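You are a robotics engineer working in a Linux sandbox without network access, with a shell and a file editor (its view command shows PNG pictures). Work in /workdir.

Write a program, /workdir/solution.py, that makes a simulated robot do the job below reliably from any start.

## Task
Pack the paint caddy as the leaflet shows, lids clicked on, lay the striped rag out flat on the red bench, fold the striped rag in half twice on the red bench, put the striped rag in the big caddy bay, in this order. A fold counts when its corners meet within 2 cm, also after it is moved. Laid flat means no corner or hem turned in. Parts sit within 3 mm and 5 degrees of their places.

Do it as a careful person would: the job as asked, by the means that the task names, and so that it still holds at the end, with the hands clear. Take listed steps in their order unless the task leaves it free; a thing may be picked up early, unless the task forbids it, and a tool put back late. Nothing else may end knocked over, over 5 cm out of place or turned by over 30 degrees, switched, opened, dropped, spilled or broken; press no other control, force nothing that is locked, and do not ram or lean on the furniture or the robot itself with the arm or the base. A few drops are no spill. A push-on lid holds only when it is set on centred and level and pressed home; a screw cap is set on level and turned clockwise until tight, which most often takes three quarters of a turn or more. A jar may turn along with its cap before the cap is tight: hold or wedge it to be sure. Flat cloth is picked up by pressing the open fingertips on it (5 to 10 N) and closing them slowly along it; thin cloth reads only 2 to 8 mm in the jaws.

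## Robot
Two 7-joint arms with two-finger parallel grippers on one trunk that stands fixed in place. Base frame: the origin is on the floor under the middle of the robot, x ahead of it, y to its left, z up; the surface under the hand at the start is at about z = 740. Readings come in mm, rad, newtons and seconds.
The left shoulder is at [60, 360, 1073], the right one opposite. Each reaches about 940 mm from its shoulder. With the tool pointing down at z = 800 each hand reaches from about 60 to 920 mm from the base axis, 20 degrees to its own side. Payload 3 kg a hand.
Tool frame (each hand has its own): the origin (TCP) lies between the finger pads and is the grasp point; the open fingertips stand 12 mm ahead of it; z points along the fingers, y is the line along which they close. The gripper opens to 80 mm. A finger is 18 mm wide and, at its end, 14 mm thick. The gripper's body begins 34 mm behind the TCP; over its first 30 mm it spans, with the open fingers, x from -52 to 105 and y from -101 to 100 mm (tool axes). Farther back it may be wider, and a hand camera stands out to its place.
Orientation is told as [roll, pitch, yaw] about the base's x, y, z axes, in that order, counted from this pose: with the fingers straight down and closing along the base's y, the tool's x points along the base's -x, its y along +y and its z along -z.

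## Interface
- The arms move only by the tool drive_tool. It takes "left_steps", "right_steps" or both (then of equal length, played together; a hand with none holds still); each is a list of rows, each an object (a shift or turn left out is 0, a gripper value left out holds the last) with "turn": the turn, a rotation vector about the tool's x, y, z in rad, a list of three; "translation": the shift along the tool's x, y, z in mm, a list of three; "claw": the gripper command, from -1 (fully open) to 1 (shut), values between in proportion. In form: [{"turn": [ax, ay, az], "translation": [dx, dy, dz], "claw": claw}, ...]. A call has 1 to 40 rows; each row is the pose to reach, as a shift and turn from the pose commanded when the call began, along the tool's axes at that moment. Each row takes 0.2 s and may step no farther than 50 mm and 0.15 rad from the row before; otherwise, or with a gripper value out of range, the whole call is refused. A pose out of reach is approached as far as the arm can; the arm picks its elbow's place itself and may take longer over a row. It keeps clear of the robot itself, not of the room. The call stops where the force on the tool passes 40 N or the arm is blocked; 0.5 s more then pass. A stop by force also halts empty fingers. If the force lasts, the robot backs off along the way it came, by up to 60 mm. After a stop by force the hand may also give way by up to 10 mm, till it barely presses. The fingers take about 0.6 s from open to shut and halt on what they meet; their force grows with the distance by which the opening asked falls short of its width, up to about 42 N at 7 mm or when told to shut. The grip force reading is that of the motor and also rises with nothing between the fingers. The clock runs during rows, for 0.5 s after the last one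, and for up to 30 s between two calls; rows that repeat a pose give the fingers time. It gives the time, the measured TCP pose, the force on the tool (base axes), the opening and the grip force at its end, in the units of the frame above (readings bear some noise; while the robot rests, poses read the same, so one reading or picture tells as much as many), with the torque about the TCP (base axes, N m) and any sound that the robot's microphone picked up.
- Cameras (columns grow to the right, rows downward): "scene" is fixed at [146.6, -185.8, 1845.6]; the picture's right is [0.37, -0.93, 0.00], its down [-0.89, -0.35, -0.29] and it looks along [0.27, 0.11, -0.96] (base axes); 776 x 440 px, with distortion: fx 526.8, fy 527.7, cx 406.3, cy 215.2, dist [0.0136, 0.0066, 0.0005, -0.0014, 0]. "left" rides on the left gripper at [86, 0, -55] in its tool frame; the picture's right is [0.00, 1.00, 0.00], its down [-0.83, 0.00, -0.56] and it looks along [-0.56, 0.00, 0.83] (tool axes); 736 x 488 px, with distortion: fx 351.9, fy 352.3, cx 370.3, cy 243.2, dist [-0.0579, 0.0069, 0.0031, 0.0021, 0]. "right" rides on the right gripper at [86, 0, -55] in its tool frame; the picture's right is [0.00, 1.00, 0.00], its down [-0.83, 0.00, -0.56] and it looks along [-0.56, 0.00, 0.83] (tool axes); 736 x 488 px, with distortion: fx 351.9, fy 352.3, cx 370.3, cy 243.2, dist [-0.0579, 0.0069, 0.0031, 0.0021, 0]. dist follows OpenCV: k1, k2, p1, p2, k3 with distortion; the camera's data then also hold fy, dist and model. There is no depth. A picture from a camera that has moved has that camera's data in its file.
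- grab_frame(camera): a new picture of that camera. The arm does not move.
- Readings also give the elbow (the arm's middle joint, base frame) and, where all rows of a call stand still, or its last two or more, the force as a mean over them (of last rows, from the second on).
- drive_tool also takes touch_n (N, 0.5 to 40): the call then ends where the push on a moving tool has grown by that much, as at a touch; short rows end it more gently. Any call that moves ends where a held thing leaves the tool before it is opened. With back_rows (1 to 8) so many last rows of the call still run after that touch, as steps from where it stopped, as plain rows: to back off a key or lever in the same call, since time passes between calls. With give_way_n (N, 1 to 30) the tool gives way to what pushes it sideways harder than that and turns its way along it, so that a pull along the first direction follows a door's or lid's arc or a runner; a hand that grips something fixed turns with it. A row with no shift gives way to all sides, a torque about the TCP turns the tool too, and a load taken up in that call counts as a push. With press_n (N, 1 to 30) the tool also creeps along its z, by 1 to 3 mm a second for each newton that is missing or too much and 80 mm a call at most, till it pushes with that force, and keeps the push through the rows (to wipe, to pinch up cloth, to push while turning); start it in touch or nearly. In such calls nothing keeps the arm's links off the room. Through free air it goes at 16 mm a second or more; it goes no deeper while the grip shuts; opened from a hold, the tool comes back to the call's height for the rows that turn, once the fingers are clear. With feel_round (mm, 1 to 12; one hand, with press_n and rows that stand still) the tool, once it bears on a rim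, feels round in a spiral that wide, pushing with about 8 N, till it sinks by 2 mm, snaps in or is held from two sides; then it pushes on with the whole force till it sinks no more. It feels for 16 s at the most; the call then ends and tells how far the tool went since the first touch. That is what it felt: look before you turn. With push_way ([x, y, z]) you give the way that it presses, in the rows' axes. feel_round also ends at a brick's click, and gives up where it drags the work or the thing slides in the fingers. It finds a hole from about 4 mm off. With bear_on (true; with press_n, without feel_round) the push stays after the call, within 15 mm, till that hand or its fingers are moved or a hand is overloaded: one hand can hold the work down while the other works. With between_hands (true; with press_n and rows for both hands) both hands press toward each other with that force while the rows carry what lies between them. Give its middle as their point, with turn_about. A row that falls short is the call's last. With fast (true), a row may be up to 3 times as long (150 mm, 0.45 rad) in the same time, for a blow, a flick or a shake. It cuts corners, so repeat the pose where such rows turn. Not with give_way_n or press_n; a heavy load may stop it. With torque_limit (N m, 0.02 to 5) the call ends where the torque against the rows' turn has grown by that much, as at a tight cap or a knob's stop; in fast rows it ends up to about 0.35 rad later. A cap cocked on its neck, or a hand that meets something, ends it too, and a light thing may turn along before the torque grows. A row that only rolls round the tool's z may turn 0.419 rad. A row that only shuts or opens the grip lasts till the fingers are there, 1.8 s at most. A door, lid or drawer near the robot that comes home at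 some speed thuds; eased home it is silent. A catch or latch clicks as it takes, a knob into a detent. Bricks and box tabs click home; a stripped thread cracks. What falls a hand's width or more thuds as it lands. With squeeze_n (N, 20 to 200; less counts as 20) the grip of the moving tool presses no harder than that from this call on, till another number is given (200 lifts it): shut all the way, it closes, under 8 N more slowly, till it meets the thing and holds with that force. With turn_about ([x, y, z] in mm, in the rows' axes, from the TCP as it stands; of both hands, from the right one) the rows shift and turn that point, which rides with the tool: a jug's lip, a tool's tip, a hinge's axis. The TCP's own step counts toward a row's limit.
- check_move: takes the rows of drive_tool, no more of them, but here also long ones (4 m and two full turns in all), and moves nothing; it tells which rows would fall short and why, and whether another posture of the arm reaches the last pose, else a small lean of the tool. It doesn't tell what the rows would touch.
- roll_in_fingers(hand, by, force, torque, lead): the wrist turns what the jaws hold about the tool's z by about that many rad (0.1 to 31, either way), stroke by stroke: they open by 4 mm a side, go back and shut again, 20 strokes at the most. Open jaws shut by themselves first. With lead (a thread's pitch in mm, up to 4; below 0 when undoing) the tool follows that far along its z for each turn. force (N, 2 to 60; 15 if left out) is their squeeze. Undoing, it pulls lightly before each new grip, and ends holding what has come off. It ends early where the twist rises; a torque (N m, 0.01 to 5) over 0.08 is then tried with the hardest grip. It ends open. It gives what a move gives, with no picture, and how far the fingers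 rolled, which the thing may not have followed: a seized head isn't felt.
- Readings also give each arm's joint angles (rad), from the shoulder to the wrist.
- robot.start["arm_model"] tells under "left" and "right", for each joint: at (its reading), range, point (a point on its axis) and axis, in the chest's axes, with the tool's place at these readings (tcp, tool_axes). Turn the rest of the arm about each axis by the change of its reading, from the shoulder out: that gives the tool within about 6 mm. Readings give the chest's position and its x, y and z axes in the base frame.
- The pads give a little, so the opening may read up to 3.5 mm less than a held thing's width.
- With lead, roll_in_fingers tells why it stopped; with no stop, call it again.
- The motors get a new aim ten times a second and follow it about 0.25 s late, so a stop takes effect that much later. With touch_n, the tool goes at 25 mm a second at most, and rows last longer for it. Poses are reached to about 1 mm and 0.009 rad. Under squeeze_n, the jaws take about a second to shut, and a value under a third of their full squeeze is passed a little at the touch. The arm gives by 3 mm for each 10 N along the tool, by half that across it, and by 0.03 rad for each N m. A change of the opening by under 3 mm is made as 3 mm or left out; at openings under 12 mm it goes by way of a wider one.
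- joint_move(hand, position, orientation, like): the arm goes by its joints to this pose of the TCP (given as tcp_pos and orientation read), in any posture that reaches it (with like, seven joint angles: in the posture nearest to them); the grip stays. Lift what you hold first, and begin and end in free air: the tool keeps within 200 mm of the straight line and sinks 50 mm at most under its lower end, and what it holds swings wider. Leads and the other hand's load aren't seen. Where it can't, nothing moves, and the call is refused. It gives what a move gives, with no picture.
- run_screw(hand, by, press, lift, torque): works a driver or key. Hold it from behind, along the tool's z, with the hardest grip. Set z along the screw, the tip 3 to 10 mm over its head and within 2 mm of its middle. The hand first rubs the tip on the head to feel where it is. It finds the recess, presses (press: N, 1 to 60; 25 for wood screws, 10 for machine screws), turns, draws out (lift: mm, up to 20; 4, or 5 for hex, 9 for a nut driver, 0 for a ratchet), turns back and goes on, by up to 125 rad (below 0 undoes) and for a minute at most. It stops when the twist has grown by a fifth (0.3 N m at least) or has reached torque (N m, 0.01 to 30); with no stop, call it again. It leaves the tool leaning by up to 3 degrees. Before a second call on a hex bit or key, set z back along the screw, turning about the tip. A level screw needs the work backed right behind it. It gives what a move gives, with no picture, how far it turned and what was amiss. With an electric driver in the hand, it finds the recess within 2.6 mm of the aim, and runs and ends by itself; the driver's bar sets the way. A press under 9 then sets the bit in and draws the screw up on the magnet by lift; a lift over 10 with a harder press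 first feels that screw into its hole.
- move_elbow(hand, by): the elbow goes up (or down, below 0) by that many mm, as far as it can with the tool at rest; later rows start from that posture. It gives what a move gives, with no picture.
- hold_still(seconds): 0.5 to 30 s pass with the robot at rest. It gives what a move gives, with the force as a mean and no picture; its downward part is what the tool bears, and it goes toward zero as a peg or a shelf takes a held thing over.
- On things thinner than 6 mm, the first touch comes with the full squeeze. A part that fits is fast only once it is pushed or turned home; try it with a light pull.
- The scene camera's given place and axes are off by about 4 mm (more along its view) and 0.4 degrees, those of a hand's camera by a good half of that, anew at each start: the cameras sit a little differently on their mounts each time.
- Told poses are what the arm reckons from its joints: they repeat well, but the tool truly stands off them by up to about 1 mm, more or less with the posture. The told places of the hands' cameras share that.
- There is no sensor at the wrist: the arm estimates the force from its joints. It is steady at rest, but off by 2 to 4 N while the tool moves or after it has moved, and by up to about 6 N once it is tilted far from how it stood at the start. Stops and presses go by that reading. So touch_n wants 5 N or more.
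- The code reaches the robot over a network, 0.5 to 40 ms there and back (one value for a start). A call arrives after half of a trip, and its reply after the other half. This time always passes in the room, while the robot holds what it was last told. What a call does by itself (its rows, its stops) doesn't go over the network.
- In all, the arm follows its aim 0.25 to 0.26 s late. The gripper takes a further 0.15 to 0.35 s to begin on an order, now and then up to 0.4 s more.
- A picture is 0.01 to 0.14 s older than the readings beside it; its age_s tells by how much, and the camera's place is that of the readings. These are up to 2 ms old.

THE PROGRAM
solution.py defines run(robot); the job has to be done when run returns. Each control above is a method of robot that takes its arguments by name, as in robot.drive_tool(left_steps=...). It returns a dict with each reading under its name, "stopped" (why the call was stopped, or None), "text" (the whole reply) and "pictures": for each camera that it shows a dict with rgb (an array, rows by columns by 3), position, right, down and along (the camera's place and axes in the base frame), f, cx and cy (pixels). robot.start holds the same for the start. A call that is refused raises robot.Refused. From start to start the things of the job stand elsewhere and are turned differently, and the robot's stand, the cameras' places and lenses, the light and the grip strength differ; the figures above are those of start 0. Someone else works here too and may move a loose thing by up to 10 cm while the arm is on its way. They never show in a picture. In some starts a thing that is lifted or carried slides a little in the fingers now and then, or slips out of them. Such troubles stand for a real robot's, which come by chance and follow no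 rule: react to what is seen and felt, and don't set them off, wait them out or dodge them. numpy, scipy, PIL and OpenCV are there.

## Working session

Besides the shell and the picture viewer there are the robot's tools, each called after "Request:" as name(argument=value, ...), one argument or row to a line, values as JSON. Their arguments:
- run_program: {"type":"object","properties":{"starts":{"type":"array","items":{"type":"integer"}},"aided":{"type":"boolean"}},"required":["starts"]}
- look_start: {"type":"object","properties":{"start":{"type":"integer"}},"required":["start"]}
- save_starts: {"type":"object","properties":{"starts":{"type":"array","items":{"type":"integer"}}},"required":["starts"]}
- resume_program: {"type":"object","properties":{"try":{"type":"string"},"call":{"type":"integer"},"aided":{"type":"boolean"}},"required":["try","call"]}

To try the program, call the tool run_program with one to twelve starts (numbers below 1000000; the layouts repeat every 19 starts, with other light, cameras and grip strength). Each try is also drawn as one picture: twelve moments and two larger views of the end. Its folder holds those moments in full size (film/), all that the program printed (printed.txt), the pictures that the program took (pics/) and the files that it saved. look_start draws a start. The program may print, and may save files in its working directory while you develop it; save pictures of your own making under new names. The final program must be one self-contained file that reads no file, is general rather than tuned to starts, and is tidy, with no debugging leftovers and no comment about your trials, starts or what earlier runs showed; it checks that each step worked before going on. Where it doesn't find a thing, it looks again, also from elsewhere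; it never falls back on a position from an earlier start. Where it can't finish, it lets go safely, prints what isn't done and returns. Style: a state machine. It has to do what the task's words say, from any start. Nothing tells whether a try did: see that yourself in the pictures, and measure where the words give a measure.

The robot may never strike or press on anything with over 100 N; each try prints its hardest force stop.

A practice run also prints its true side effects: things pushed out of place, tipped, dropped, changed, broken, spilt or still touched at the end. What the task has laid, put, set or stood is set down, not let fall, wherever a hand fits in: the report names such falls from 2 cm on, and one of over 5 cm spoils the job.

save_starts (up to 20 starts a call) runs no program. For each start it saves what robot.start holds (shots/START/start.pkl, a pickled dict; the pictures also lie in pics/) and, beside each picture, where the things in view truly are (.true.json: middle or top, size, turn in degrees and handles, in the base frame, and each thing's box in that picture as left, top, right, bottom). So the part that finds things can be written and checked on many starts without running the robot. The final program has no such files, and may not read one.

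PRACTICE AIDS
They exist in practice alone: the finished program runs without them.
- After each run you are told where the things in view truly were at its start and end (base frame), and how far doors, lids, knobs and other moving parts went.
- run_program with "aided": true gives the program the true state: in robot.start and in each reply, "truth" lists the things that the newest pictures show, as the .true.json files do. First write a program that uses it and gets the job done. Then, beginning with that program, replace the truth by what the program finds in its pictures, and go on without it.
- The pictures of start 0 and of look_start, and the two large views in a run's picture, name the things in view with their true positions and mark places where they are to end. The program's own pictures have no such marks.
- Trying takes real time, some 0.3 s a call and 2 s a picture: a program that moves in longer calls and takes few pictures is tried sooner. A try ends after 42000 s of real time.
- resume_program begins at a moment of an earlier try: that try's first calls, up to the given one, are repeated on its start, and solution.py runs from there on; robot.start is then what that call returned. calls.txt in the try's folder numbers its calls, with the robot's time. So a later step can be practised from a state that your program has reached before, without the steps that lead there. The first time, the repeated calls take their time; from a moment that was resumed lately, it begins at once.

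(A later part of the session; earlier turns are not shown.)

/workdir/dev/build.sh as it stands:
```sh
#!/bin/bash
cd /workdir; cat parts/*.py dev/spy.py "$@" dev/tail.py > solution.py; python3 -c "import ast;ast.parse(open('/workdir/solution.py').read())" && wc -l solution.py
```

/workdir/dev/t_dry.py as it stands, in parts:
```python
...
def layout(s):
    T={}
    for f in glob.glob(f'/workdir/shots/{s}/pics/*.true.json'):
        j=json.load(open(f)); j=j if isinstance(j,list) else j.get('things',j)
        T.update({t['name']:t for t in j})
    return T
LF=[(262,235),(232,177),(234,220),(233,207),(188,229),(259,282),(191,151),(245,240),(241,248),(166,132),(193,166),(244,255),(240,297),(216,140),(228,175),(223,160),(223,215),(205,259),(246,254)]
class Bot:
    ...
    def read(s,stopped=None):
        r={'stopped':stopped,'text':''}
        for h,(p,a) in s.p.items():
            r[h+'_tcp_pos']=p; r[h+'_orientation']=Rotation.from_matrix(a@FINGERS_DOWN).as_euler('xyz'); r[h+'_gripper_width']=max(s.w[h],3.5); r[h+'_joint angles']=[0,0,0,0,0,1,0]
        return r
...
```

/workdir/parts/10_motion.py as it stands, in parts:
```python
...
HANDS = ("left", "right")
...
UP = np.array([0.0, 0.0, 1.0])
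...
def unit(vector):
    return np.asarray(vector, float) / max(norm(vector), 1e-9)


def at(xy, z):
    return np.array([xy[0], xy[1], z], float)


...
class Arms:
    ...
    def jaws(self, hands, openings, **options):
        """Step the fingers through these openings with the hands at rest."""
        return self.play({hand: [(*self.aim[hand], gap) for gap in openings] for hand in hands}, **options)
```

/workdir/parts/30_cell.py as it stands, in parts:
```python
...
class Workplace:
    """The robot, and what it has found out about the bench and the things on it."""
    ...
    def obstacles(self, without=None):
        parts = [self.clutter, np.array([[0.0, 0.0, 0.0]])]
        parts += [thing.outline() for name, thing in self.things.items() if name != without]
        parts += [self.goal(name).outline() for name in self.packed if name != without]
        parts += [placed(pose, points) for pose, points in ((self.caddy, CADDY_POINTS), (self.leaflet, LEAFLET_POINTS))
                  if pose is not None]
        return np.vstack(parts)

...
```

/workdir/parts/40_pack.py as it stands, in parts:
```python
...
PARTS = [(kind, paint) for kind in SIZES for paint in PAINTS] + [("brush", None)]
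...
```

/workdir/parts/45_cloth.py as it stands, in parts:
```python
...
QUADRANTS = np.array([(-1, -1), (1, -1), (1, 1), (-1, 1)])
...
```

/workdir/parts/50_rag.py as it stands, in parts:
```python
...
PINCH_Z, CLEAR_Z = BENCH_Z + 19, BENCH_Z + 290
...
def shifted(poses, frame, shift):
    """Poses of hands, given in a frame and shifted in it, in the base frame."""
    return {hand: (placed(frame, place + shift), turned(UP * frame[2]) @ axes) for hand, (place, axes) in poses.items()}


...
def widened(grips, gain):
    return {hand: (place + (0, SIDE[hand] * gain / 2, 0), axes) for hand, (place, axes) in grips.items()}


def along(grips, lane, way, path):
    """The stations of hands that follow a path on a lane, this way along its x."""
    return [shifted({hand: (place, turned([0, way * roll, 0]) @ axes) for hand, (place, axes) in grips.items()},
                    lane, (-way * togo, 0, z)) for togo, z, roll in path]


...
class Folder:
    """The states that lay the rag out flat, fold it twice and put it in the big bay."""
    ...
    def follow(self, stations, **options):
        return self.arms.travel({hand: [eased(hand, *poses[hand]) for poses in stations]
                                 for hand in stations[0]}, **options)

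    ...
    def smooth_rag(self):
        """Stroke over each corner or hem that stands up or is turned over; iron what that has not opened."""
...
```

View /workdir/view/a.png

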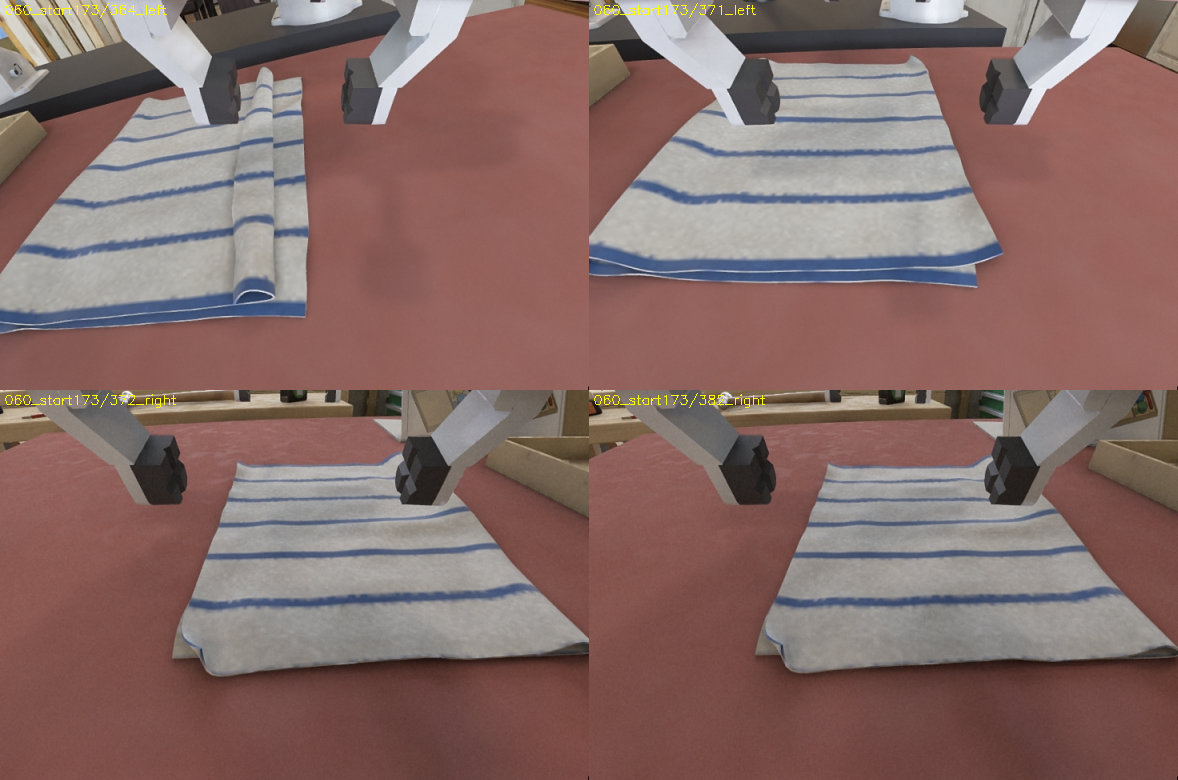

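```bash
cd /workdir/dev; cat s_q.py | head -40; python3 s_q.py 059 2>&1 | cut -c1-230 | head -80
```

```text
import sys,glob,re,ast,numpy as np
def attempts(runs):
  out=[]
  for run in runs:
    for d in sorted(glob.glob(f'/workdir/data/{run}_start*/'),key=lambda d:int(d.split('start')[1][:-1])):
        s=d.split('start')[1][:-1]; st=''; A=None; k=0; q0=None; t0=None
        for line in open(d+'printed.txt'):
            if line.startswith('=='): st=line.split()[1]
            if line.startswith('== FOLD_ONCE'): k+=1; A=dict(run=run,s=s,k=k,q0=q0,t0=t0); out.append(A)
            m=re.match(r'QUAD (\d) (\w+) (\[\[.*?\]\]) (\[.*?\]) (\S+)',line)
            if m:
                q=(np.array(ast.literal_eval(m.group(3))),np.array(ast.literal_eval(m.group(4))),float(m.group(5)),m.group(2)); f=int(m.group(1))
                if f==0: q0=q
                elif A is not None:
                    A.setdefault(f'q{f}',q)
                    if st=='CHECK_BAY': A['qb']=q
                    elif f==2: A['qt']=q
            m=re.match(r'TRUE (\d) (\[\[.*?\]\])',line)
            if m:
                c=np.array(ast.literal_eval(m.group(2)),float)
                if m.group(1)=='0': t0=c
                elif A is not None:
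                    A.setdefault('t'+m.group(1),c)
                    if st=='CHECK_BAY': A['tb']=c
            m=re.match(r'RAG (mid|over|gone|stroked|refound|hands|bay|staged) (\[\[.*?\]\]|\[.*?\])',line)
            if not m or A is None or st not in('FOLD_ONCE','FOLD_TWICE','STOW_RAG'): continue
            c=np.array(ast.literal_eval(m.group(2)),float); key=m.group(1)+{'FOLD_ONCE':'1','FOLD_TWICE':'2','STOW_RAG':''}[st]
            if key=='mid1': A['order']=np.array([(0 if z<50 else 1) if y<0 else (3 if z<50 else 2) for _,y,z in c]).argsort()
            A[key]=c[A['order']] if c.shape==(4,3) else c
  return out
def spread(c,n=2): return np.linalg.norm((c[:,None]-c)[...,:n],axis=2).max()
if __name__=='__main__':
  I=lambda a:' '.join('%3d'%v for v in np.ravel(a))
  for A in attempts(sys.argv[1:]):
    if 'stroked1' not in A or 'q1' not in A: continue
    c=A['stroked1']; t=f"{A['s']:>3}.{A['k']} flat {I(A['q0'][0])} | F1 {I(A['q1'][0])} g {I(A['q1'][1])} near {I((c[1]-c[0])[:2])} far {I((c[2]-c[3])[:2])}"
    if 'stroked2' in A and 'q2' in A:
        c=A['stroked2']; t+=f" | F2 {I(A['q2'][0])} g {I(A['q2'][1][[0,3]])} dx {np.ptp(c[:,0]):2.0f} dy {np.ptp(c[:,1]):2.0f} xy {spread(c):2.0f}"
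        if 'qb' in A: t+=f" | B {I(A['qb'][0])} {spread(A['tb']):2.0f}"
    print(t)
171.1 flat 432 431 296 292 | F1 297 291 216 215 g   1   2   1   4 near   4  -2 far  -4  -5 | F2 148 150 226 216 g   3   1 dx  6 dy  5 xy  6 | B 145 158 214 225 37
171.2 flat 433 433 292 293 | F1 299 288 216 215 g   2   4   3   2 near  -8   8 far  -2  -3 | F2 149 160 230 217 g   6   2 dx 26 dy  8 xy 26 | B 156 162 219 221 39
171.3 flat 433 432 295 291 | F1 296 290 217 220 g   1   1   1   6 near -18  10 far -16  -2 | F2 148 153 228 223 g   7   4 dx  9 dy 23 xy 23 | B 146 147 222 229 30
172.1 flat 435 437 294 294 | F1 298 299 218 219 g   3   2   2   2 near   0  -4 far   1  -5 | F2 155 160 226 219 g   3   2 dx 16 dy  4 xy 16 | B 154 157 218 213 13
172.2 flat 434 430 295 294 | F1 297 295 217 218 g   3   5   2   1 near   4  -4 far   6   0 | F2 155 158 224 219 g   5   2 dx  9 dy  3 xy  9 | B 152 156 218 216 12
172.3 flat 434 435 288 296 | F1 298 304 219 217 g   2   5  10   2 near   2  10 far  12   4
172.4 flat 435 434 291 296 | F1 300 298 222 215 g   3   4   1   1 near   7  -5 far  -3  -2
173.1 flat 436 432 294 290 | F1 299 297 222 217 g   2   5   6   9 near  24  -6 far  -9 -11
173.2 flat 436 433 293 293 | F1 297 292 219 216 g   5   2   0   4 near   6   2 far   0  -1 | F2 154 154 225 216 g   1   3 dx 12 dy  8 xy 13 | B 150 149 217 219  9
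174.1 flat 432 437 294 297 | F1 298 297 215 219 g   6   3  10   1 near   4   2 far  -8 -28
176.1 flat 438 436 294 295 | F1 301 307 218 219 g   1   4   5   7 near   9  -4 far   0  -8
176.2 flat 440 435 297 297 | F1 301 301 220 219 g   4   2   2   4 near   5  -4 far  -4  -4 | F2 153 155 227 217 g   1   2 dx 12 dy  5 xy 12 | B 151 150 219 218 11
178.1 flat 427 434 297 296 | F1 301 297 216 219 g   3   3   1   2 near   1  -6 far   3  -1 | F2 153 161 224 217 g   1   5 dx 27 dy  6 xy 27 | B 143 160 215 221 18
178.2 flat 432 433 293 296 | F1 299 300 219 215 g   3   3   7   6 near  -7   1 far  -7 -13 | F2 153 157 224 221 g   7   2 dx 10 dy  8 xy 11 | B 153 150 215 221 12
178.3 flat 435 430 288 297 | F1 301 291 216 217 g   4   6   4   3 near   3   4 far  -8  -5 | F2 150 155 223 223 g   7   3 dx 16 dy  7 xy 17 | B 148 155 212 218 20
180.1 flat 436 425 290 297 | F1 296 305 221 217 g   3   2  13   4 near  -1  -6 far -15 -13
180.2 flat 436 432 293 290 | F1 293 299 217 215 g   2   3   2   1 near   8  -9 far  -3  -8 | F2 150 153 224 220 g   3   4 dx 11 dy  1 xy 11 | B 149 152 217 221  8
182.1 flat 437 427 286 298 | F1 301 296 220 218 g   3   1  17   4 near   7  -2 far -23 -19
182.2 flat 436 431 297 293 | F1 301 296 213 218 g   3   3   0   2 near   2  -3 far   7   2 | F2 152 156 231 217 g   7   6 dx 20 dy  5 xy 21 | B 152 161 219 237 47
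182.3 flat 434 436 295 297 | F1 302 293 216 217 g   3   2   1   1 near   0   0 far   0  -1 | F2 154 155 226 219 g   3   1 dx  7 dy  1 xy  7 | B 151 151 220 219  6
183.1 flat 424 431 293 299 | F1 303 295 219 219 g   2   2  17   2 near -15  -1 far  -3 -19
183.2 flat 434 436 295 296 | F1 300 301 221 219 g   3   1   3   1 near  -4  -4 far  -1  -8 | F2 155 161 227 215 g   5   1 dx 12 dy 12 xy 14 | B 151 156 216 216 13
183.3 flat 432 435 291 291 | F1 301 294 217 214 g   2   2   3   2 near  -4   2 far  -6  -6 | F2 154 164 223 219 g   2   7 dx 25 dy 11 xy 25 | B 147 167 212 223 24
185.1 flat 431 438 291 296 | F1 301 288 217 214 g   5   3   1   1 near  -1   5 far   8 -14
185.2 flat 435 433 297 290 | F1 297 294 217 216 g   1   3   1   3 near  -4   4 far  22 -10 | F2 150 155 224 214 g   6   7 dx 11 dy 25 xy 25 | B 147 153 217 215 23
187.1 flat 432 429 290 296 | F1 299 298 217 218 g   2   4   1   7 near   9  -1 far   0  -4 | F2 152 150 224 224 g   5   6 dx  7 dy 11 xy 13 | B 152 148 220 221 10
189.1 flat 433 437 296 293 | F1 298 300 218 215 g   2   1   3   8 near  13  -1 far  -5  -5 | F2 152 154 224 218 g   1   1 dx 13 dy 10 xy 16 | B 151 155 213 218 21
189.2 flat 425 428 290 294 | F1 298 294 215 214 g   2   3   1   0 near  -3   1 far   2   0 | F2 153 151 224 220 g   0   3 dx  6 dy  5 xy  7 | B 149 148 218 222 10
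189.3 flat 427 426 290 294 | F1 297 295 214 215 g   3   1   3   2 near   9  -5 far   3 -14
```

```bash
cd /workdir; cat > dev/v061.py <<'E'

CAP = 5400
_sh_iron = _sh
def _old_stroke(self, lane, grips, inset, onward):
    arms, height, outer = self.arms, PINCH_Z + 4.5 * self.folds, widened(grips, 2 * (inset - 16))
    first = [(70, height + 55, 0), (70, height, 0), (4, height, 0), (4, height + 35, 0)] * (self.folds - 1)
    self.follow(along(widened(outer, -40), lane, -1, first)
                + along(widened(outer, -30), lane, -1, [(70, height + 50, 0), (70, height, 0)])
                + along(outer, lane, -1, [(12, height, 0), (12, height - 3 * self.folds, 0)]), speed=80, opening=0)
    arms.jaws(HANDS, [0] * 3, press_n=5)
    self.follow([shifted(arms.aim, np.zeros(3), 75 * UP)], speed=120)
def _sh(self, *a):
    if self.folds == 2:
        self.site.robot.f2 = getattr(self.site.robot, 'f2', self.site.robot.layout) + 1
        print('RAG finish', ('iron', 'stroke')[self.site.robot.f2 % 3 == 0])
        if self.site.robot.f2 % 3 == 0: return _old_stroke(self, *a)
    return _sh_iron(self, *a)
E
sed -n '/^_un = Folder.uncurl_rag/,$p' dev/v059.py >> dev/v061.py
cat >> dev/v061.py <<'E'
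_ir = Folder.iron
def _iron(self, poses, outward):
    _ir(self, poses, outward)
    if len(poses) == 1: print('RAG ironed', list(poses), np.round(outward, 2).tolist(), [p[0].round().tolist() for p in poses.values()])
Folder.iron = _iron
E
dev/build.sh dev/e6.py dev/x7.py dev/v061.py; cp parts/50_rag.py dev/50_rag_061.py.txt
cd dev; cat > /tmp/t_smooth.py <<'E'
import sys; sys.path.insert(0,'/workdir/dev')
src=open('/workdir/dev/t_dry.py').read().split('import lib; lib.print')[0]
exec(src)
for s in (0,6,8,13):
    T=layout(s); b=Bot(); site=Workplace(b); f=Folder(site)
    cad=np.array(T['paint caddy'].get('centre'))[:2]; site.caddy=at(cad,0); site.bench=at(cad+(155,275),0); site.leaflet=at(cad+LF[s%19]-(0,210),0); site.packed=set(PARTS); b.obs=site.obstacles()
    mid=np.array([520,cad[1]+560]); f.strokes=[(mid+q*(146,214),unit(q)) for q in QUADRANTS]+[(mid+(146,70),np.array([1.,0])),(mid+(50,-214),np.array([0,-1.])),(mid+(-146,70),np.array([-1.,0]))]
    n=[0]; st=f.stroke
    def stroke(*a): n[0]+=1; st(*a)
    f.stroke=stroke
    for k in (0,1):
        f.smoothed=k; n[0]=0; f.smooth_rag(); print(s,k,'strokes',n[0],b.worst)
E
python3 /tmp/t_smooth.py
```

```text
2787 solution.py
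0 0 strokes 7 {}
0 1 strokes 0 {}
6 0 strokes 7 {}
6 1 strokes 0 {}
8 0 strokes 7 {}
8 1 strokes 0 {}
13 0 strokes 7 {}
13 1 strokes 0 {}
```

Request:
run_program(
  starts=[190,191,193,194,196,198,200,202,203,205,207,208],
  aided=true,
)

```text
start 190: the program ran to its end; ended at 569 s after 408 calls; force stops 0; side effects: none; picture: runs/061_start190/film.png
truly, at the start (base frame, mm): green sample pot middle [530.0, 365.0, 771.0], turned 177.0 degrees; blue sample pot middle [410.0, 213.0, 771.0], turned 136.0 degrees; yellow sample pot middle [537.0, 227.0, 771.0], turned -88.0 degrees; orange sample pot middle [442.0, 364.0, 771.0], turned -26.0 degrees; sash brush middle [500.0, -127.0, 748.0], turned 77.0 degrees; green pot lid middle [286.0, 137.0, 747.0], turned -69.0 degrees; blue pot lid middle [383.0, -31.0, 747.0], turned -178.0 degrees; yellow pot lid middle [326.0, 266.0, 747.0], turned -95.0 degrees; orange pot lid middle [244.0, -14.0, 747.0], turned 51.0 degrees; striped rag middle [531.0, 46.0, 756.0], its own corners [[411.0, 56.0, 741.0], [493.0, 109.0, 742.0], [686.0, 87.0, 741.0], [578.0, -31.0, 777.0]], 23% lying open; red bench top [570.0, -75.0, 740.0], turned -90.0 degrees; big caddy bay top [415.0, -281.0, 746.0], turned -90.0 degrees; leaflet middle [774.0, -325.0, 873.0], turned -88.0 degrees; paint caddy middle [415.0, -350.0, 758.0], turned -90.0 degrees
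truly, at the end (base frame, mm): green sample pot middle [312.0, -423.0, 777.0], turned -114.0 degrees; blue sample pot middle [380.0, -423.0, 777.0], turned 132.0 degrees; yellow sample pot middle [448.0, -423.0, 777.0], turned -87.0 degrees; orange sample pot middle [517.0, -424.0, 777.0], turned -26.0 degrees; sash brush middle [414.0, -488.0, 768.0], turned -90.0 degrees; green pot lid middle [312.0, -423.0, 806.0], turned -69.0 degrees; blue pot lid middle [380.0, -423.0, 806.0], turned 125.0 degrees; yellow pot lid middle [448.0, -423.0, 806.0], turned -118.0 degrees; orange pot lid middle [517.0, -424.0, 806.0], turned 51.0 degrees; striped rag middle [470.0, 161.0, 746.0], its own corners [[427.0, 275.0, 741.0], [422.0, 263.0, 746.0], [407.0, 276.0, 745.0], [424.0, 273.0, 742.0]], 26% lying open; red bench top [570.0, -75.0, 740.0], turned -90.0 degrees; big caddy bay top [415.0, -280.0, 746.0], turned -90.0 degrees

start 191: the program ran to its end; ended at 1603 s after 1004 calls; force stops 2, the hardest at 53 N; side effects: none; picture: runs/061_start191/film.png
truly, at the start (base frame, mm): green sample pot middle [632.0, 400.0, 771.0], turned -92.0 degrees; blue sample pot middle [524.0, 255.0, 771.0], turned -157.0 degrees; yellow sample pot middle [427.0, 444.0, 771.0], turned 98.0 degrees; orange sample pot middle [537.0, 433.0, 771.0], turned 160.0 degrees; sash brush middle [528.0, -28.0, 748.0], turned -82.0 degrees; green pot lid middle [312.0, 297.0, 747.0], turned -93.0 degrees; blue pot lid middle [353.0, 16.0, 747.0], turned 166.0 degrees; yellow pot lid middle [422.0, 313.0, 747.0], turned 36.0 degrees; orange pot lid middle [395.0, 158.0, 747.0], turned 141.0 degrees; striped rag middle [640.0, 79.0, 759.0], its own corners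 [[523.0, 75.0, 741.0], [598.0, 146.0, 741.0], [760.0, 135.0, 741.0], [674.0, -33.0, 741.0]], 25% lying open; red bench top [620.0, -25.0, 740.0], turned -90.0 degrees; big caddy bay top [465.0, -231.0, 746.0], turned -90.0 degrees; leaflet middle [794.0, -333.0, 873.0], turned -100.0 degrees; paint caddy middle [465.0, -300.0, 758.0], turned -90.0 degrees
truly, at the end (base frame, mm): green sample pot middle [363.0, -371.0, 777.0], turned -93.0 degrees; blue sample pot middle [431.0, -371.0, 777.0], turned -156.0 degrees; yellow sample pot middle [498.0, -372.0, 777.0], turned 98.0 degrees; orange sample pot middle [568.0, -372.0, 777.0], turned 159.0 degrees; sash brush middle [466.0, -436.0, 768.0], turned -90.0 degrees; green pot lid middle [363.0, -371.0, 806.0], turned -94.0 degrees; blue pot lid middle [431.0, -371.0, 806.0], turned 166.0 degrees; yellow pot lid middle [498.0, -372.0, 806.0], turned 30.0 degrees; orange pot lid middle [568.0, -372.0, 806.0], turned 139.0 degrees; striped rag middle [510.0, 144.0, 746.0], its own corners [[462.0, 257.0, 741.0], [464.0, 243.0, 757.0], [455.0, 253.0, 753.0], [467.0, 260.0, 742.0]], 26% lying open; red bench top [620.0, -25.0, 740.0], turned -90.0 degrees; big caddy bay top [466.0, -229.0, 746.0], turned -90.0 degrees; paint caddy middle [465.0, -298.0, 758.0], turned -90.0 degrees

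start 193: the program ran to its end; ended at 1412 s after 1065 calls; force stops 1, the hardest at 40 N; side effects: none; picture: runs/061_start193/film.png
truly, at the start (base frame, mm): green sample pot middle [781.0, 149.0, 771.0], turned 31.0 degrees; blue sample pot middle [662.0, 273.0, 771.0], turned 81.0 degrees; yellow sample pot middle [461.0, 351.0, 771.0], turned 9.0 degrees; orange sample pot middle [683.0, 396.0, 771.0], turned 23.0 degrees; sash brush middle [480.0, -120.0, 748.0], turned -95.0 degrees; green pot lid middle [471.0, 227.0, 747.0], turned -72.0 degrees; blue pot lid middle [413.0, 7.0, 747.0], turned 142.0 degrees; yellow pot lid middle [370.0, 367.0, 747.0], turned -109.0 degrees; orange pot lid middle [376.0, 132.0, 747.0], turned -89.0 degrees; striped rag middle [654.0, 35.0, 754.0], its own corners [[534.0, 38.0, 741.0], [630.0, 97.0, 741.0], [784.0, 93.0, 741.0], [808.0, -45.0, 745.0]], 28% lying open; red bench top [670.0, -75.0, 740.0], turned -90.0 degrees; big caddy bay top [515.0, -281.0, 746.0], turned -90.0 degrees; leaflet middle [845.0, -354.0, 873.0], turned -98.0 degrees; paint caddy middle [515.0, -350.0, 758.0], turned -90.0 degrees
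truly, at the end (base frame, mm): green sample pot middle [414.0, -422.0, 777.0], turned 40.0 degrees; blue sample pot middle [482.0, -421.0, 777.0], turned 78.0 degrees; yellow sample pot middle [549.0, -423.0, 777.0], turned 8.0 degrees; orange sample pot middle [618.0, -424.0, 777.0], turned 20.0 degrees; sash brush middle [514.0, -487.0, 768.0], turned -91.0 degrees; green pot lid middle [414.0, -422.0, 806.0], turned -73.0 degrees; blue pot lid middle [482.0, -421.0, 806.0], turned 141.0 degrees; yellow pot lid middle [549.0, -423.0, 806.0], turned -109.0 degrees; orange pot lid middle [618.0, -424.0, 806.0], turned -89.0 degrees; striped rag middle [497.0, 108.0, 745.0], its own corners [[470.0, 222.0, 764.0], [452.0, 219.0, 741.0], [453.0, 222.0, 744.0], [455.0, 227.0, 759.0]], 26% lying open; red bench top [670.0, -75.0, 740.0], turned -90.0 degrees; big caddy bay top [516.0, -279.0, 746.0], turned -90.0 degrees

start 194: the program ran to its end; ended at 1829 s after 1149 calls; force stops 0; side effects: none; picture: runs/061_start194/film.png
truly, at the start (base frame, mm): green sample pot middle [681.0, 237.0, 771.0], turned -92.0 degrees; blue sample pot middle [508.0, 75.0, 771.0], turned 86.0 degrees; yellow sample pot middle [443.0, 447.0, 771.0], turned -145.0 degrees; orange sample pot middle [589.0, 295.0, 771.0], turned -28.0 degrees; sash brush middle [582.0, -127.0, 748.0], turned -87.0 degrees; green pot lid middle [570.0, 171.0, 747.0], turned 64.0 degrees; blue pot lid middle [472.0, -10.0, 747.0], turned -112.0 degrees; yellow pot lid middle [438.0, 229.0, 747.0], turned 106.0 degrees; orange pot lid middle [616.0, 415.0, 747.0], turned -107.0 degrees; striped rag middle [681.0, 46.0, 756.0], its own corners [[561.0, 56.0, 741.0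], [642.0, 109.0, 742.0], [836.0, 87.0, 741.0], [728.0, -31.0, 777.0]], 23% lying open; red bench top [720.0, -75.0, 740.0], turned -90.0 degrees; big caddy bay top [565.0, -281.0, 746.0], turned -90.0 degrees; leaflet middle [850.0, -331.0, 873.0], turned -82.0 degrees; paint caddy middle [565.0, -350.0, 758.0], turned -90.0 degrees
truly, at the end (base frame, mm): green sample pot middle [464.0, -424.0, 777.0], turned -91.0 degrees; blue sample pot middle [532.0, -423.0, 777.0], turned 79.0 degrees; yellow sample pot middle [600.0, -424.0, 777.0], turned -146.0 degrees; orange sample pot middle [668.0, -424.0, 777.0], turned -25.0 degrees; sash brush middle [567.0, -487.0, 768.0], turned -90.0 degrees; green pot lid middle [464.0, -424.0, 806.0], turned 109.0 degrees; blue pot lid middle [532.0, -423.0, 806.0], turned -113.0 degrees; yellow pot lid middle [600.0, -424.0, 806.0], turned 105.0 degrees; orange pot lid middle [668.0, -424.0, 806.0], turned -106.0 degrees; striped rag middle [560.0, 231.0, 743.0], its own corners [[657.0, 10.0, 746.0], [471.0, 39.0, 742.0], [501.0, 451.0, 743.0], [692.0, 434.0, 741.0]], 80% lying open; red bench top [720.0, -75.0, 740.0], turned -90.0 degrees; big caddy bay top [565.0, -280.0, 746.0], turned -90.0 degrees; paint caddy middle [565.0, -349.0, 758.0], turned -90.0 degrees; leaflet middle [850.0, -331.0, 873.0], turned -82.0 degrees

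start 196: the program ran to its end; ended at 1668 s after 1030 calls; force stops 2, the hardest at 47 N; side effects: none; picture: runs/061_start196/film.png
truly, at the start (base frame, mm): green sample pot middle [560.0, 497.0, 771.0], turned -17.0 degrees; blue sample pot middle [488.0, 310.0, 771.0], turned 176.0 degrees; yellow sample pot middle [393.0, 546.0, 771.0], turned 97.0 degrees; orange sample pot middle [431.0, 393.0, 771.0], turned 54.0 degrees; sash brush middle [586.0, 66.0, 748.0], turned 97.0 degrees; green pot lid middle [649.0, 396.0, 747.0], turned 71.0 degrees; blue pot lid middle [378.0, 99.0, 747.0], turned -68.0 degrees; yellow pot lid middle [523.0, 396.0, 747.0], turned -10.0 degrees; orange pot lid middle [427.0, 216.0, 747.0], turned -110.0 degrees; striped rag middle [631.0, 196.0, 756.0], its own corners [[511.0, 206.0, 741.0], [593.0, 259.0, 742.0], [786.0, 237.0, 741.0], [678.0, 119.0, 777.0]], 23% lying open; red bench top [670.0, 75.0, 740.0], turned -90.0 degrees; big caddy bay top [515.0, -131.0, 746.0], turned -90.0 degrees; paint caddy middle [515.0, -200.0, 758.0], turned -90.0 degrees; leaflet middle [803.0, -259.0, 873.0], turned -82.0 degrees
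truly, at the end (base frame, mm): green sample pot middle [413.0, -275.0, 777.0], turned -16.0 degrees; blue sample pot middle [482.0, -273.0, 777.0], turned 177.0 degrees; yellow sample pot middle [549.0, -275.0, 777.0], turned 99.0 degrees; orange sample pot middle [618.0, -274.0, 777.0], turned 55.0 degrees; sash brush middle [517.0, -337.0, 768.0], turned -89.0 degrees; green pot lid middle [413.0, -275.0, 806.0], turned 74.0 degrees; blue pot lid middle [482.0, -273.0, 806.0], turned -69.0 degrees; yellow pot lid middle [549.0, -275.0, 806.0], turned -10.0 degrees; orange pot lid middle [618.0, -274.0, 806.0], turned -110.0 degrees; striped rag middle [423.0, 217.0, 747.0], its own corners [[392.0, 324.0, 743.0], [357.0, 327.0, 742.0], [365.0, 321.0, 751.0], [366.0, 324.0, 747.0]], 25% lying open; paint caddy middle [515.0, -199.0, 758.0], turned -90.0 degrees

start 198: the program ran to its end; ended at 1918 s after 1186 calls; force stops 0; side effects: none; picture: runs/061_start198/film.png
truly, at the start (base frame, mm): green sample pot middle [544.0, 562.0, 771.0], turned 48.0 degrees; blue sample pot middle [455.0, 542.0, 771.0], turned -68.0 degrees; yellow sample pot middle [770.0, 431.0, 771.0], turned -11.0 degrees; orange sample pot middle [783.0, 341.0, 771.0], turned 138.0 degrees; sash brush middle [666.0, 72.0, 748.0], turned 72.0 degrees; green pot lid middle [476.0, 427.0, 747.0], turned -121.0 degrees; blue pot lid middle [467.0, 184.0, 747.0], turned -8.0 degrees; yellow pot lid middle [575.0, 430.0, 747.0], turned -164.0 degrees; orange pot lid middle [565.0, 198.0, 747.0], turned -96.0 degrees; striped rag middle [731.0, 196.0, 756.0], its own corners [[611.0, 206.0, 741.0], [693.0, 259.0, 742.0], [886.0, 237.0, 741.0], [778.0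, 119.0, 777.0]], 23% lying open; red bench top [770.0, 75.0, 740.0], turned -90.0 degrees; big caddy bay top [615.0, -131.0, 746.0], turned -90.0 degrees; paint caddy middle [615.0, -200.0, 758.0], turned -90.0 degrees
truly, at the end (base frame, mm): green sample pot middle [514.0, -275.0, 777.0], turned 49.0 degrees; blue sample pot middle [582.0, -274.0, 777.0], turned -66.0 degrees; yellow sample pot middle [650.0, -275.0, 777.0], turned -10.0 degrees; orange sample pot middle [718.0, -275.0, 777.0], turned 171.0 degrees; sash brush middle [614.0, -339.0, 768.0], turned -89.0 degrees; green pot lid middle [514.0, -275.0, 806.0], turned -122.0 degrees; blue pot lid middle [582.0, -274.0, 806.0], turned -6.0 degrees; yellow pot lid middle [650.0, -275.0, 806.0], turned -163.0 degrees; orange pot lid middle [718.0, -275.0, 806.0], turned -97.0 degrees; striped rag middle [634.0, 450.0, 755.0], its own corners [[617.0, 613.0, 741.0], [587.0, 415.0, 741.0], [589.0, 442.0, 748.0], [619.0, 603.0, 746.0]], 28% lying open; red bench top [770.0, 75.0, 740.0], turned -90.0 degrees; big caddy bay top [615.0, -131.0, 746.0], turned -90.0 degrees

start 200: the program ran to its end; ended at 1687 s after 988 calls; force stops 6, the hardest at 63 N; side effects: none; picture: runs/061_start200/film.png
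truly, at the start (base frame, mm): green sample pot middle [347.0, 362.0, 771.0], turned -130.0 degrees; blue sample pot middle [376.0, 481.0, 771.0], turned 117.0 degrees; yellow sample pot middle [636.0, 238.0, 771.0], turned 118.0 degrees; orange sample pot middle [482.0, 472.0, 771.0], turned 11.0 degrees; sash brush middle [406.0, -22.0, 748.0], turned 115.0 degrees; green pot lid middle [337.0, 269.0, 747.0], turned -8.0 degrees; blue pot lid middle [379.0, 97.0, 747.0], turned 55.0 degrees; yellow pot lid middle [503.0, 225.0, 747.0], turned 122.0 degrees; orange pot lid middle [356.0, 186.0, 747.0], turned -83.0 degrees; striped rag middle [581.0, 96.0, 756.0], its own corners [[461.0, 106.0, 741.0], [542.0, 159.0, 742.0], [736.0, 137.0, 741.0], [628.0, 19.0, 777.0]], 23% lying open; red bench top [620.0, -25.0, 740.0], turned -90.0 degrees; big caddy bay top [465.0, -231.0, 746.0], turned -90.0 degrees; paint caddy middle [465.0, -300.0, 758.0], turned -90.0 degrees; leaflet middle [755.0, -344.0, 873.0], turned -90.0 degrees
truly, at the end (base frame, mm): green sample pot middle [362.0, -374.0, 777.0], turned -129.0 degrees; blue sample pot middle [430.0, -373.0, 777.0], turned 119.0 degrees; yellow sample pot middle [498.0, -374.0, 777.0], turned 118.0 degrees; orange sample pot middle [568.0, -373.0, 777.0], turned 8.0 degrees; sash brush middle [465.0, -438.0, 768.0], turned -91.0 degrees; green pot lid middle [362.0, -374.0, 806.0], turned 116.0 degrees; blue pot lid middle [430.0, -373.0, 806.0], turned 78.0 degrees; yellow pot lid middle [498.0, -374.0, 806.0], turned 178.0 degrees; orange pot lid middle [568.0, -373.0, 806.0], turned -83.0 degrees; striped rag middle [465.0, 366.0, 751.0], its own corners [[477.0, 438.0, 741.0], [478.0, 267.0, 753.0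], [373.0, 180.0, 741.0], [546.0, 360.0, 746.0]], 35% lying open; red bench top [620.0, -25.0, 740.0], turned -90.0 degrees; big caddy bay top [465.0, -230.0, 746.0], turned -90.0 degrees

start 202: the program ran to its end; ended at 475 s after 332 calls; force stops 0; side effects: none; picture: runs/061_start202/film.png
truly, at the start (base frame, mm): green sample pot middle [500.0, 158.0, 771.0], turned -104.0 degrees; blue sample pot middle [618.0, 233.0, 771.0], turned 66.0 degrees; yellow sample pot middle [598.0, 116.0, 771.0], turned -61.0 degrees; orange sample pot middle [497.0, 266.0, 771.0], turned -168.0 degrees; sash brush middle [562.0, -145.0, 748.0], turned -86.0 degrees; green pot lid middle [463.0, 66.0, 747.0], turned -178.0 degrees; blue pot lid middle [382.0, -3.0, 747.0], turned -178.0 degrees; yellow pot lid middle [382.0, 168.0, 747.0], turned -109.0 degrees; orange pot lid middle [391.0, 294.0, 747.0], turned -88.0 degrees; striped rag middle [616.0, -42.0, 755.0], its own corners [[494.0, -19.0, 741.0], [579.0, 28.0, 741.0], [743.0, 23.0, 741.0], [742.0, -171.0, 741.0]], 29% lying open; red bench top [670.0, -125.0, 740.0], turned -90.0 degrees; big caddy bay top [515.0, -331.0, 746.0], turned -90.0 degrees; leaflet middle [852.0, -313.0, 873.0], turned -94.0 degrees; paint caddy middle [515.0, -400.0, 758.0], turned -90.0 degrees
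truly, at the end (base frame, mm): green sample pot middle [413.0, -473.0, 777.0], turned -104.0 degrees; blue sample pot middle [480.0, -474.0, 777.0], turned 65.0 degrees; yellow sample pot middle [549.0, -475.0, 777.0], turned -60.0 degrees; orange sample pot middle [619.0, -474.0, 777.0], turned -168.0 degrees; sash brush middle [516.0, -539.0, 768.0], turned -90.0 degrees; green pot lid middle [413.0, -473.0, 806.0], turned -145.0 degrees; blue pot lid middle [480.0, -474.0, 806.0], turned -179.0 degrees; yellow pot lid middle [549.0, -475.0, 806.0], turned -109.0 degrees; orange pot lid middle [619.0, -474.0, 806.0], turned -88.0 degrees; striped rag middle [523.0, 104.0, 749.0], its own corners [[526.0, 207.0, 780.0], [470.0, 206.0, 741.0], [474.0, 213.0, 741.0], [456.0, 208.0, 749.0]], 26% lying open; red bench top [670.0, -125.0, 740.0], turned -90.0 degrees; big caddy bay top [515.0, -331.0, 746.0], turned -90.0 degrees

start 203: the program ran to its end; ended at 974 s after 643 calls; force stops 4, the hardest at 40 N; side effects: none; picture: runs/061_start203/film.png
truly, at the start (base frame, mm): green sample pot middle [774.0, 391.0, 771.0], turned 17.0 degrees; blue sample pot middle [520.0, 525.0, 771.0], turned 135.0 degrees; yellow sample pot middle [657.0, 419.0, 771.0], turned -12.0 degrees; orange sample pot middle [699.0, 304.0, 771.0], turned 152.0 degrees; sash brush middle [584.0, 47.0, 748.0], turned -76.0 degrees; green pot lid middle [552.0, 334.0, 747.0], turned -31.0 degrees; blue pot lid middle [496.0, 207.0, 747.0], turned 54.0 degrees; yellow pot lid middle [434.0, 363.0, 747.0], turned 84.0 degrees; orange pot lid middle [407.0, 240.0, 747.0], turned -81.0 degrees; striped rag middle [669.0, 177.0, 761.0], its own corners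 [[555.0, 180.0, 741.0], [632.0, 237.0, 741.0], [817.0, 233.0, 741.0], [674.0, 68.0, 755.0]], 24% lying open; red bench top [720.0, 75.0, 740.0], turned -90.0 degrees; big caddy bay top [565.0, -131.0, 746.0], turned -90.0 degrees; paint caddy middle [565.0, -200.0, 758.0], turned -90.0 degrees
truly, at the end (base frame, mm): green sample pot middle [463.0, -273.0, 777.0], turned 17.0 degrees; blue sample pot middle [531.0, -273.0, 777.0], turned 136.0 degrees; yellow sample pot middle [600.0, -273.0, 777.0], turned -13.0 degrees; orange sample pot middle [668.0, -273.0, 777.0], turned 153.0 degrees; sash brush middle [565.0, -336.0, 768.0], turned -91.0 degrees; green pot lid middle [463.0, -273.0, 806.0], turned -43.0 degrees; blue pot lid middle [531.0, -273.0, 806.0], turned 56.0 degrees; yellow pot lid middle [600.0, -273.0, 806.0], turned 81.0 degrees; orange pot lid middle [668.0, -273.0, 806.0], turned -80.0 degrees; striped rag middle [496.0, 211.0, 745.0], its own corners [[456.0, 320.0, 760.0], [446.0, 322.0, 746.0], [443.0, 320.0, 750.0], [446.0, 321.0, 764.0]], 25% lying open; red bench top [720.0, 75.0, 740.0], turned -90.0 degrees; big caddy bay top [565.0, -130.0, 746.0], turned -90.0 degrees; paint caddy middle [565.0, -199.0, 758.0], turned -90.0 degrees

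start 205: the program ran to its end; ended at 1029 s after 668 calls; force stops 0; side effects: none; picture: runs/061_start205/film.png
truly, at the start (base frame, mm): green sample pot middle [600.0, 513.0, 771.0], turned 169.0 degrees; blue sample pot middle [857.0, 444.0, 771.0], turned 175.0 degrees; yellow sample pot middle [487.0, 220.0, 771.0], turned 29.0 degrees; orange sample pot middle [804.0, 340.0, 771.0], turned -88.0 degrees; sash brush middle [544.0, 30.0, 748.0], turned -99.0 degrees; green pot lid middle [640.0, 424.0, 747.0], turned 7.0 degrees; blue pot lid middle [528.0, 128.0, 747.0], turned -65.0 degrees; yellow pot lid middle [469.0, 567.0, 747.0], turned 144.0 degrees; orange pot lid middle [542.0, 321.0, 747.0], turned -140.0 degrees; striped rag middle [731.0, 196.0, 756.0], its own corners [[611.0, 206.0, 741.0], [693.0, 259.0, 742.0], [886.0, 237.0, 741.0], [778.0, 119.0, 777.0]], 23% lying open; red bench top [770.0, 75.0, 740.0], turned -90.0 degrees; big caddy bay top [615.0, -131.0, 746.0], turned -90.0 degrees; paint caddy middle [615.0, -200.0, 758.0], turned -90.0 degrees; leaflet middle [935.0, -250.0, 873.0], turned -86.0 degrees
truly, at the end (base frame, mm): green sample pot middle [515.0, -273.0, 777.0], turned 169.0 degrees; blue sample pot middle [581.0, -273.0, 777.0], turned 173.0 degrees; yellow sample pot middle [649.0, -274.0, 777.0], turned 30.0 degrees; orange sample pot middle [717.0, -274.0, 777.0], turned -87.0 degrees; sash brush middle [616.0, -337.0, 768.0], turned -90.0 degrees; green pot lid middle [515.0, -273.0, 806.0], turned 7.0 degrees; blue pot lid middle [581.0, -273.0, 806.0], turned -67.0 degrees; yellow pot lid middle [649.0, -274.0, 806.0], turned 145.0 degrees; orange pot lid middle [717.0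, -274.0, 806.0], turned -139.0 degrees; striped rag middle [513.0, 225.0, 746.0], its own corners [[461.0, 336.0, 741.0], [481.0, 336.0, 756.0], [449.0, 340.0, 749.0], [459.0, 331.0, 746.0]], 27% lying open; red bench top [770.0, 75.0, 740.0], turned -90.0 degrees; big caddy bay top [615.0, -130.0, 746.0], turned -90.0 degrees

start 207: the program ran to its end; ended at 1080 s after 720 calls; force stops 0; side effects: none; picture: runs/061_start207/film.png
truly, at the start (base frame, mm): green sample pot middle [748.0, 242.0, 771.0], turned 158.0 degrees; blue sample pot middle [475.0, 402.0, 771.0], turned 145.0 degrees; yellow sample pot middle [527.0, 277.0, 771.0], turned 54.0 degrees; orange sample pot middle [660.0, 217.0, 771.0], turned 18.0 degrees; sash brush middle [602.0, -63.0, 748.0], turned -92.0 degrees; green pot lid middle [400.0, 292.0, 747.0], turned -88.0 degrees; blue pot lid middle [457.0, 79.0, 747.0], turned 70.0 degrees; yellow pot lid middle [645.0, 404.0, 747.0], turned 23.0 degrees; orange pot lid middle [478.0, 188.0, 747.0], turned 1.0 degrees; striped rag middle [679.0, 84.0, 759.0], its own corners [[565.0, 83.0, 741.0], [657.0, 145.0, 743.0], [843.0, 122.0, 741.0], [709.0, -20.0, 741.0]], 26% lying open; red bench top [720.0, -25.0, 740.0], turned -90.0 degrees; big caddy bay top [565.0, -231.0, 746.0], turned -90.0 degrees; paint caddy middle [565.0, -300.0, 758.0], turned -90.0 degrees; leaflet middle [867.0, -251.0, 873.0], turned -87.0 degrees
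truly, at the end (base frame, mm): green sample pot middle [462.0, -373.0, 777.0], turned 159.0 degrees; blue sample pot middle [532.0, -372.0, 777.0], turned 146.0 degrees; yellow sample pot middle [599.0, -373.0, 777.0], turned 56.0 degrees; orange sample pot middle [668.0, -374.0, 777.0], turned 16.0 degrees; sash brush middle [564.0, -438.0, 768.0], turned -89.0 degrees; green pot lid middle [462.0, -373.0, 806.0], turned -87.0 degrees; blue pot lid middle [532.0, -372.0, 806.0], turned 71.0 degrees; yellow pot lid middle [599.0, -373.0, 806.0], turned 23.0 degrees; orange pot lid middle [668.0, -374.0, 806.0], turned 1.0 degrees; striped rag middle [482.0, 171.0, 745.0], its own corners [[432.0, 278.0, 741.0], [426.0, 267.0, 757.0], [414.0, 284.0, 751.0], [424.0, 279.0, 742.0]], 27% lying open; red bench top [720.0, -25.0, 740.0], turned -90.0 degrees; big caddy bay top [565.0, -230.0, 746.0], turned -90.0 degrees

start 208: the program ran to its end; ended at 883 s after 559 calls; force stops 0; side effects: none; picture: runs/061_start208/film.png
truly, at the start (base frame, mm): green sample pot middle [717.0, 268.0, 771.0], turned -178.0 degrees; blue sample pot middle [455.0, 239.0, 771.0], turned -104.0 degrees; yellow sample pot middle [545.0, 361.0, 771.0], turned 13.0 degrees; orange sample pot middle [616.0, 250.0, 771.0], turned 42.0 degrees; sash brush middle [475.0, -72.0, 748.0], turned 98.0 degrees; green pot lid middle [362.0, 312.0, 747.0], turned -120.0 degrees; blue pot lid middle [414.0, 14.0, 747.0], turned -178.0 degrees; yellow pot lid middle [354.0, 456.0, 747.0], turned 116.0 degrees; orange pot lid middle [359.0, 151.0, 747.0], turned 138.0 degrees; striped rag middle [632.0, 85.0, 763.0], its own corners [[515.0, 104.0, 741.0],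 [597.0, 143.0, 741.0], [760.0, 134.0, 741.0], [642.0, 3.0, 741.0]], 21% lying open; red bench top [620.0, -25.0, 740.0], turned -90.0 degrees; big caddy bay top [465.0, -231.0, 746.0], turned -90.0 degrees; leaflet middle [808.0, -256.0, 873.0], turned -97.0 degrees; paint caddy middle [465.0, -300.0, 758.0], turned -90.0 degrees
truly, at the end (base frame, mm): green sample pot middle [364.0, -373.0, 777.0], turned -178.0 degrees; blue sample pot middle [431.0, -374.0, 777.0], turned -104.0 degrees; yellow sample pot middle [499.0, -374.0, 777.0], turned 10.0 degrees; orange sample pot middle [568.0, -374.0, 777.0], turned 42.0 degrees; sash brush middle [465.0, -438.0, 768.0], turned -90.0 degrees; green pot lid middle [364.0, -373.0, 806.0], turned -123.0 degrees; blue pot lid middle [431.0, -374.0, 806.0], turned -179.0 degrees; yellow pot lid middle [499.0, -374.0, 806.0], turned 117.0 degrees; orange pot lid middle [568.0, -374.0, 806.0], turned 138.0 degrees; striped rag middle [469.0, 176.0, 745.0], its own corners [[417.0, 280.0, 755.0], [404.0, 285.0, 741.0], [404.0, 284.0, 743.0], [408.0, 278.0, 756.0]], 26% lying open; red bench top [620.0, -25.0, 740.0], turned -90.0 degrees; big caddy bay top [465.0, -230.0, 746.0], turned -90.0 degrees
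```

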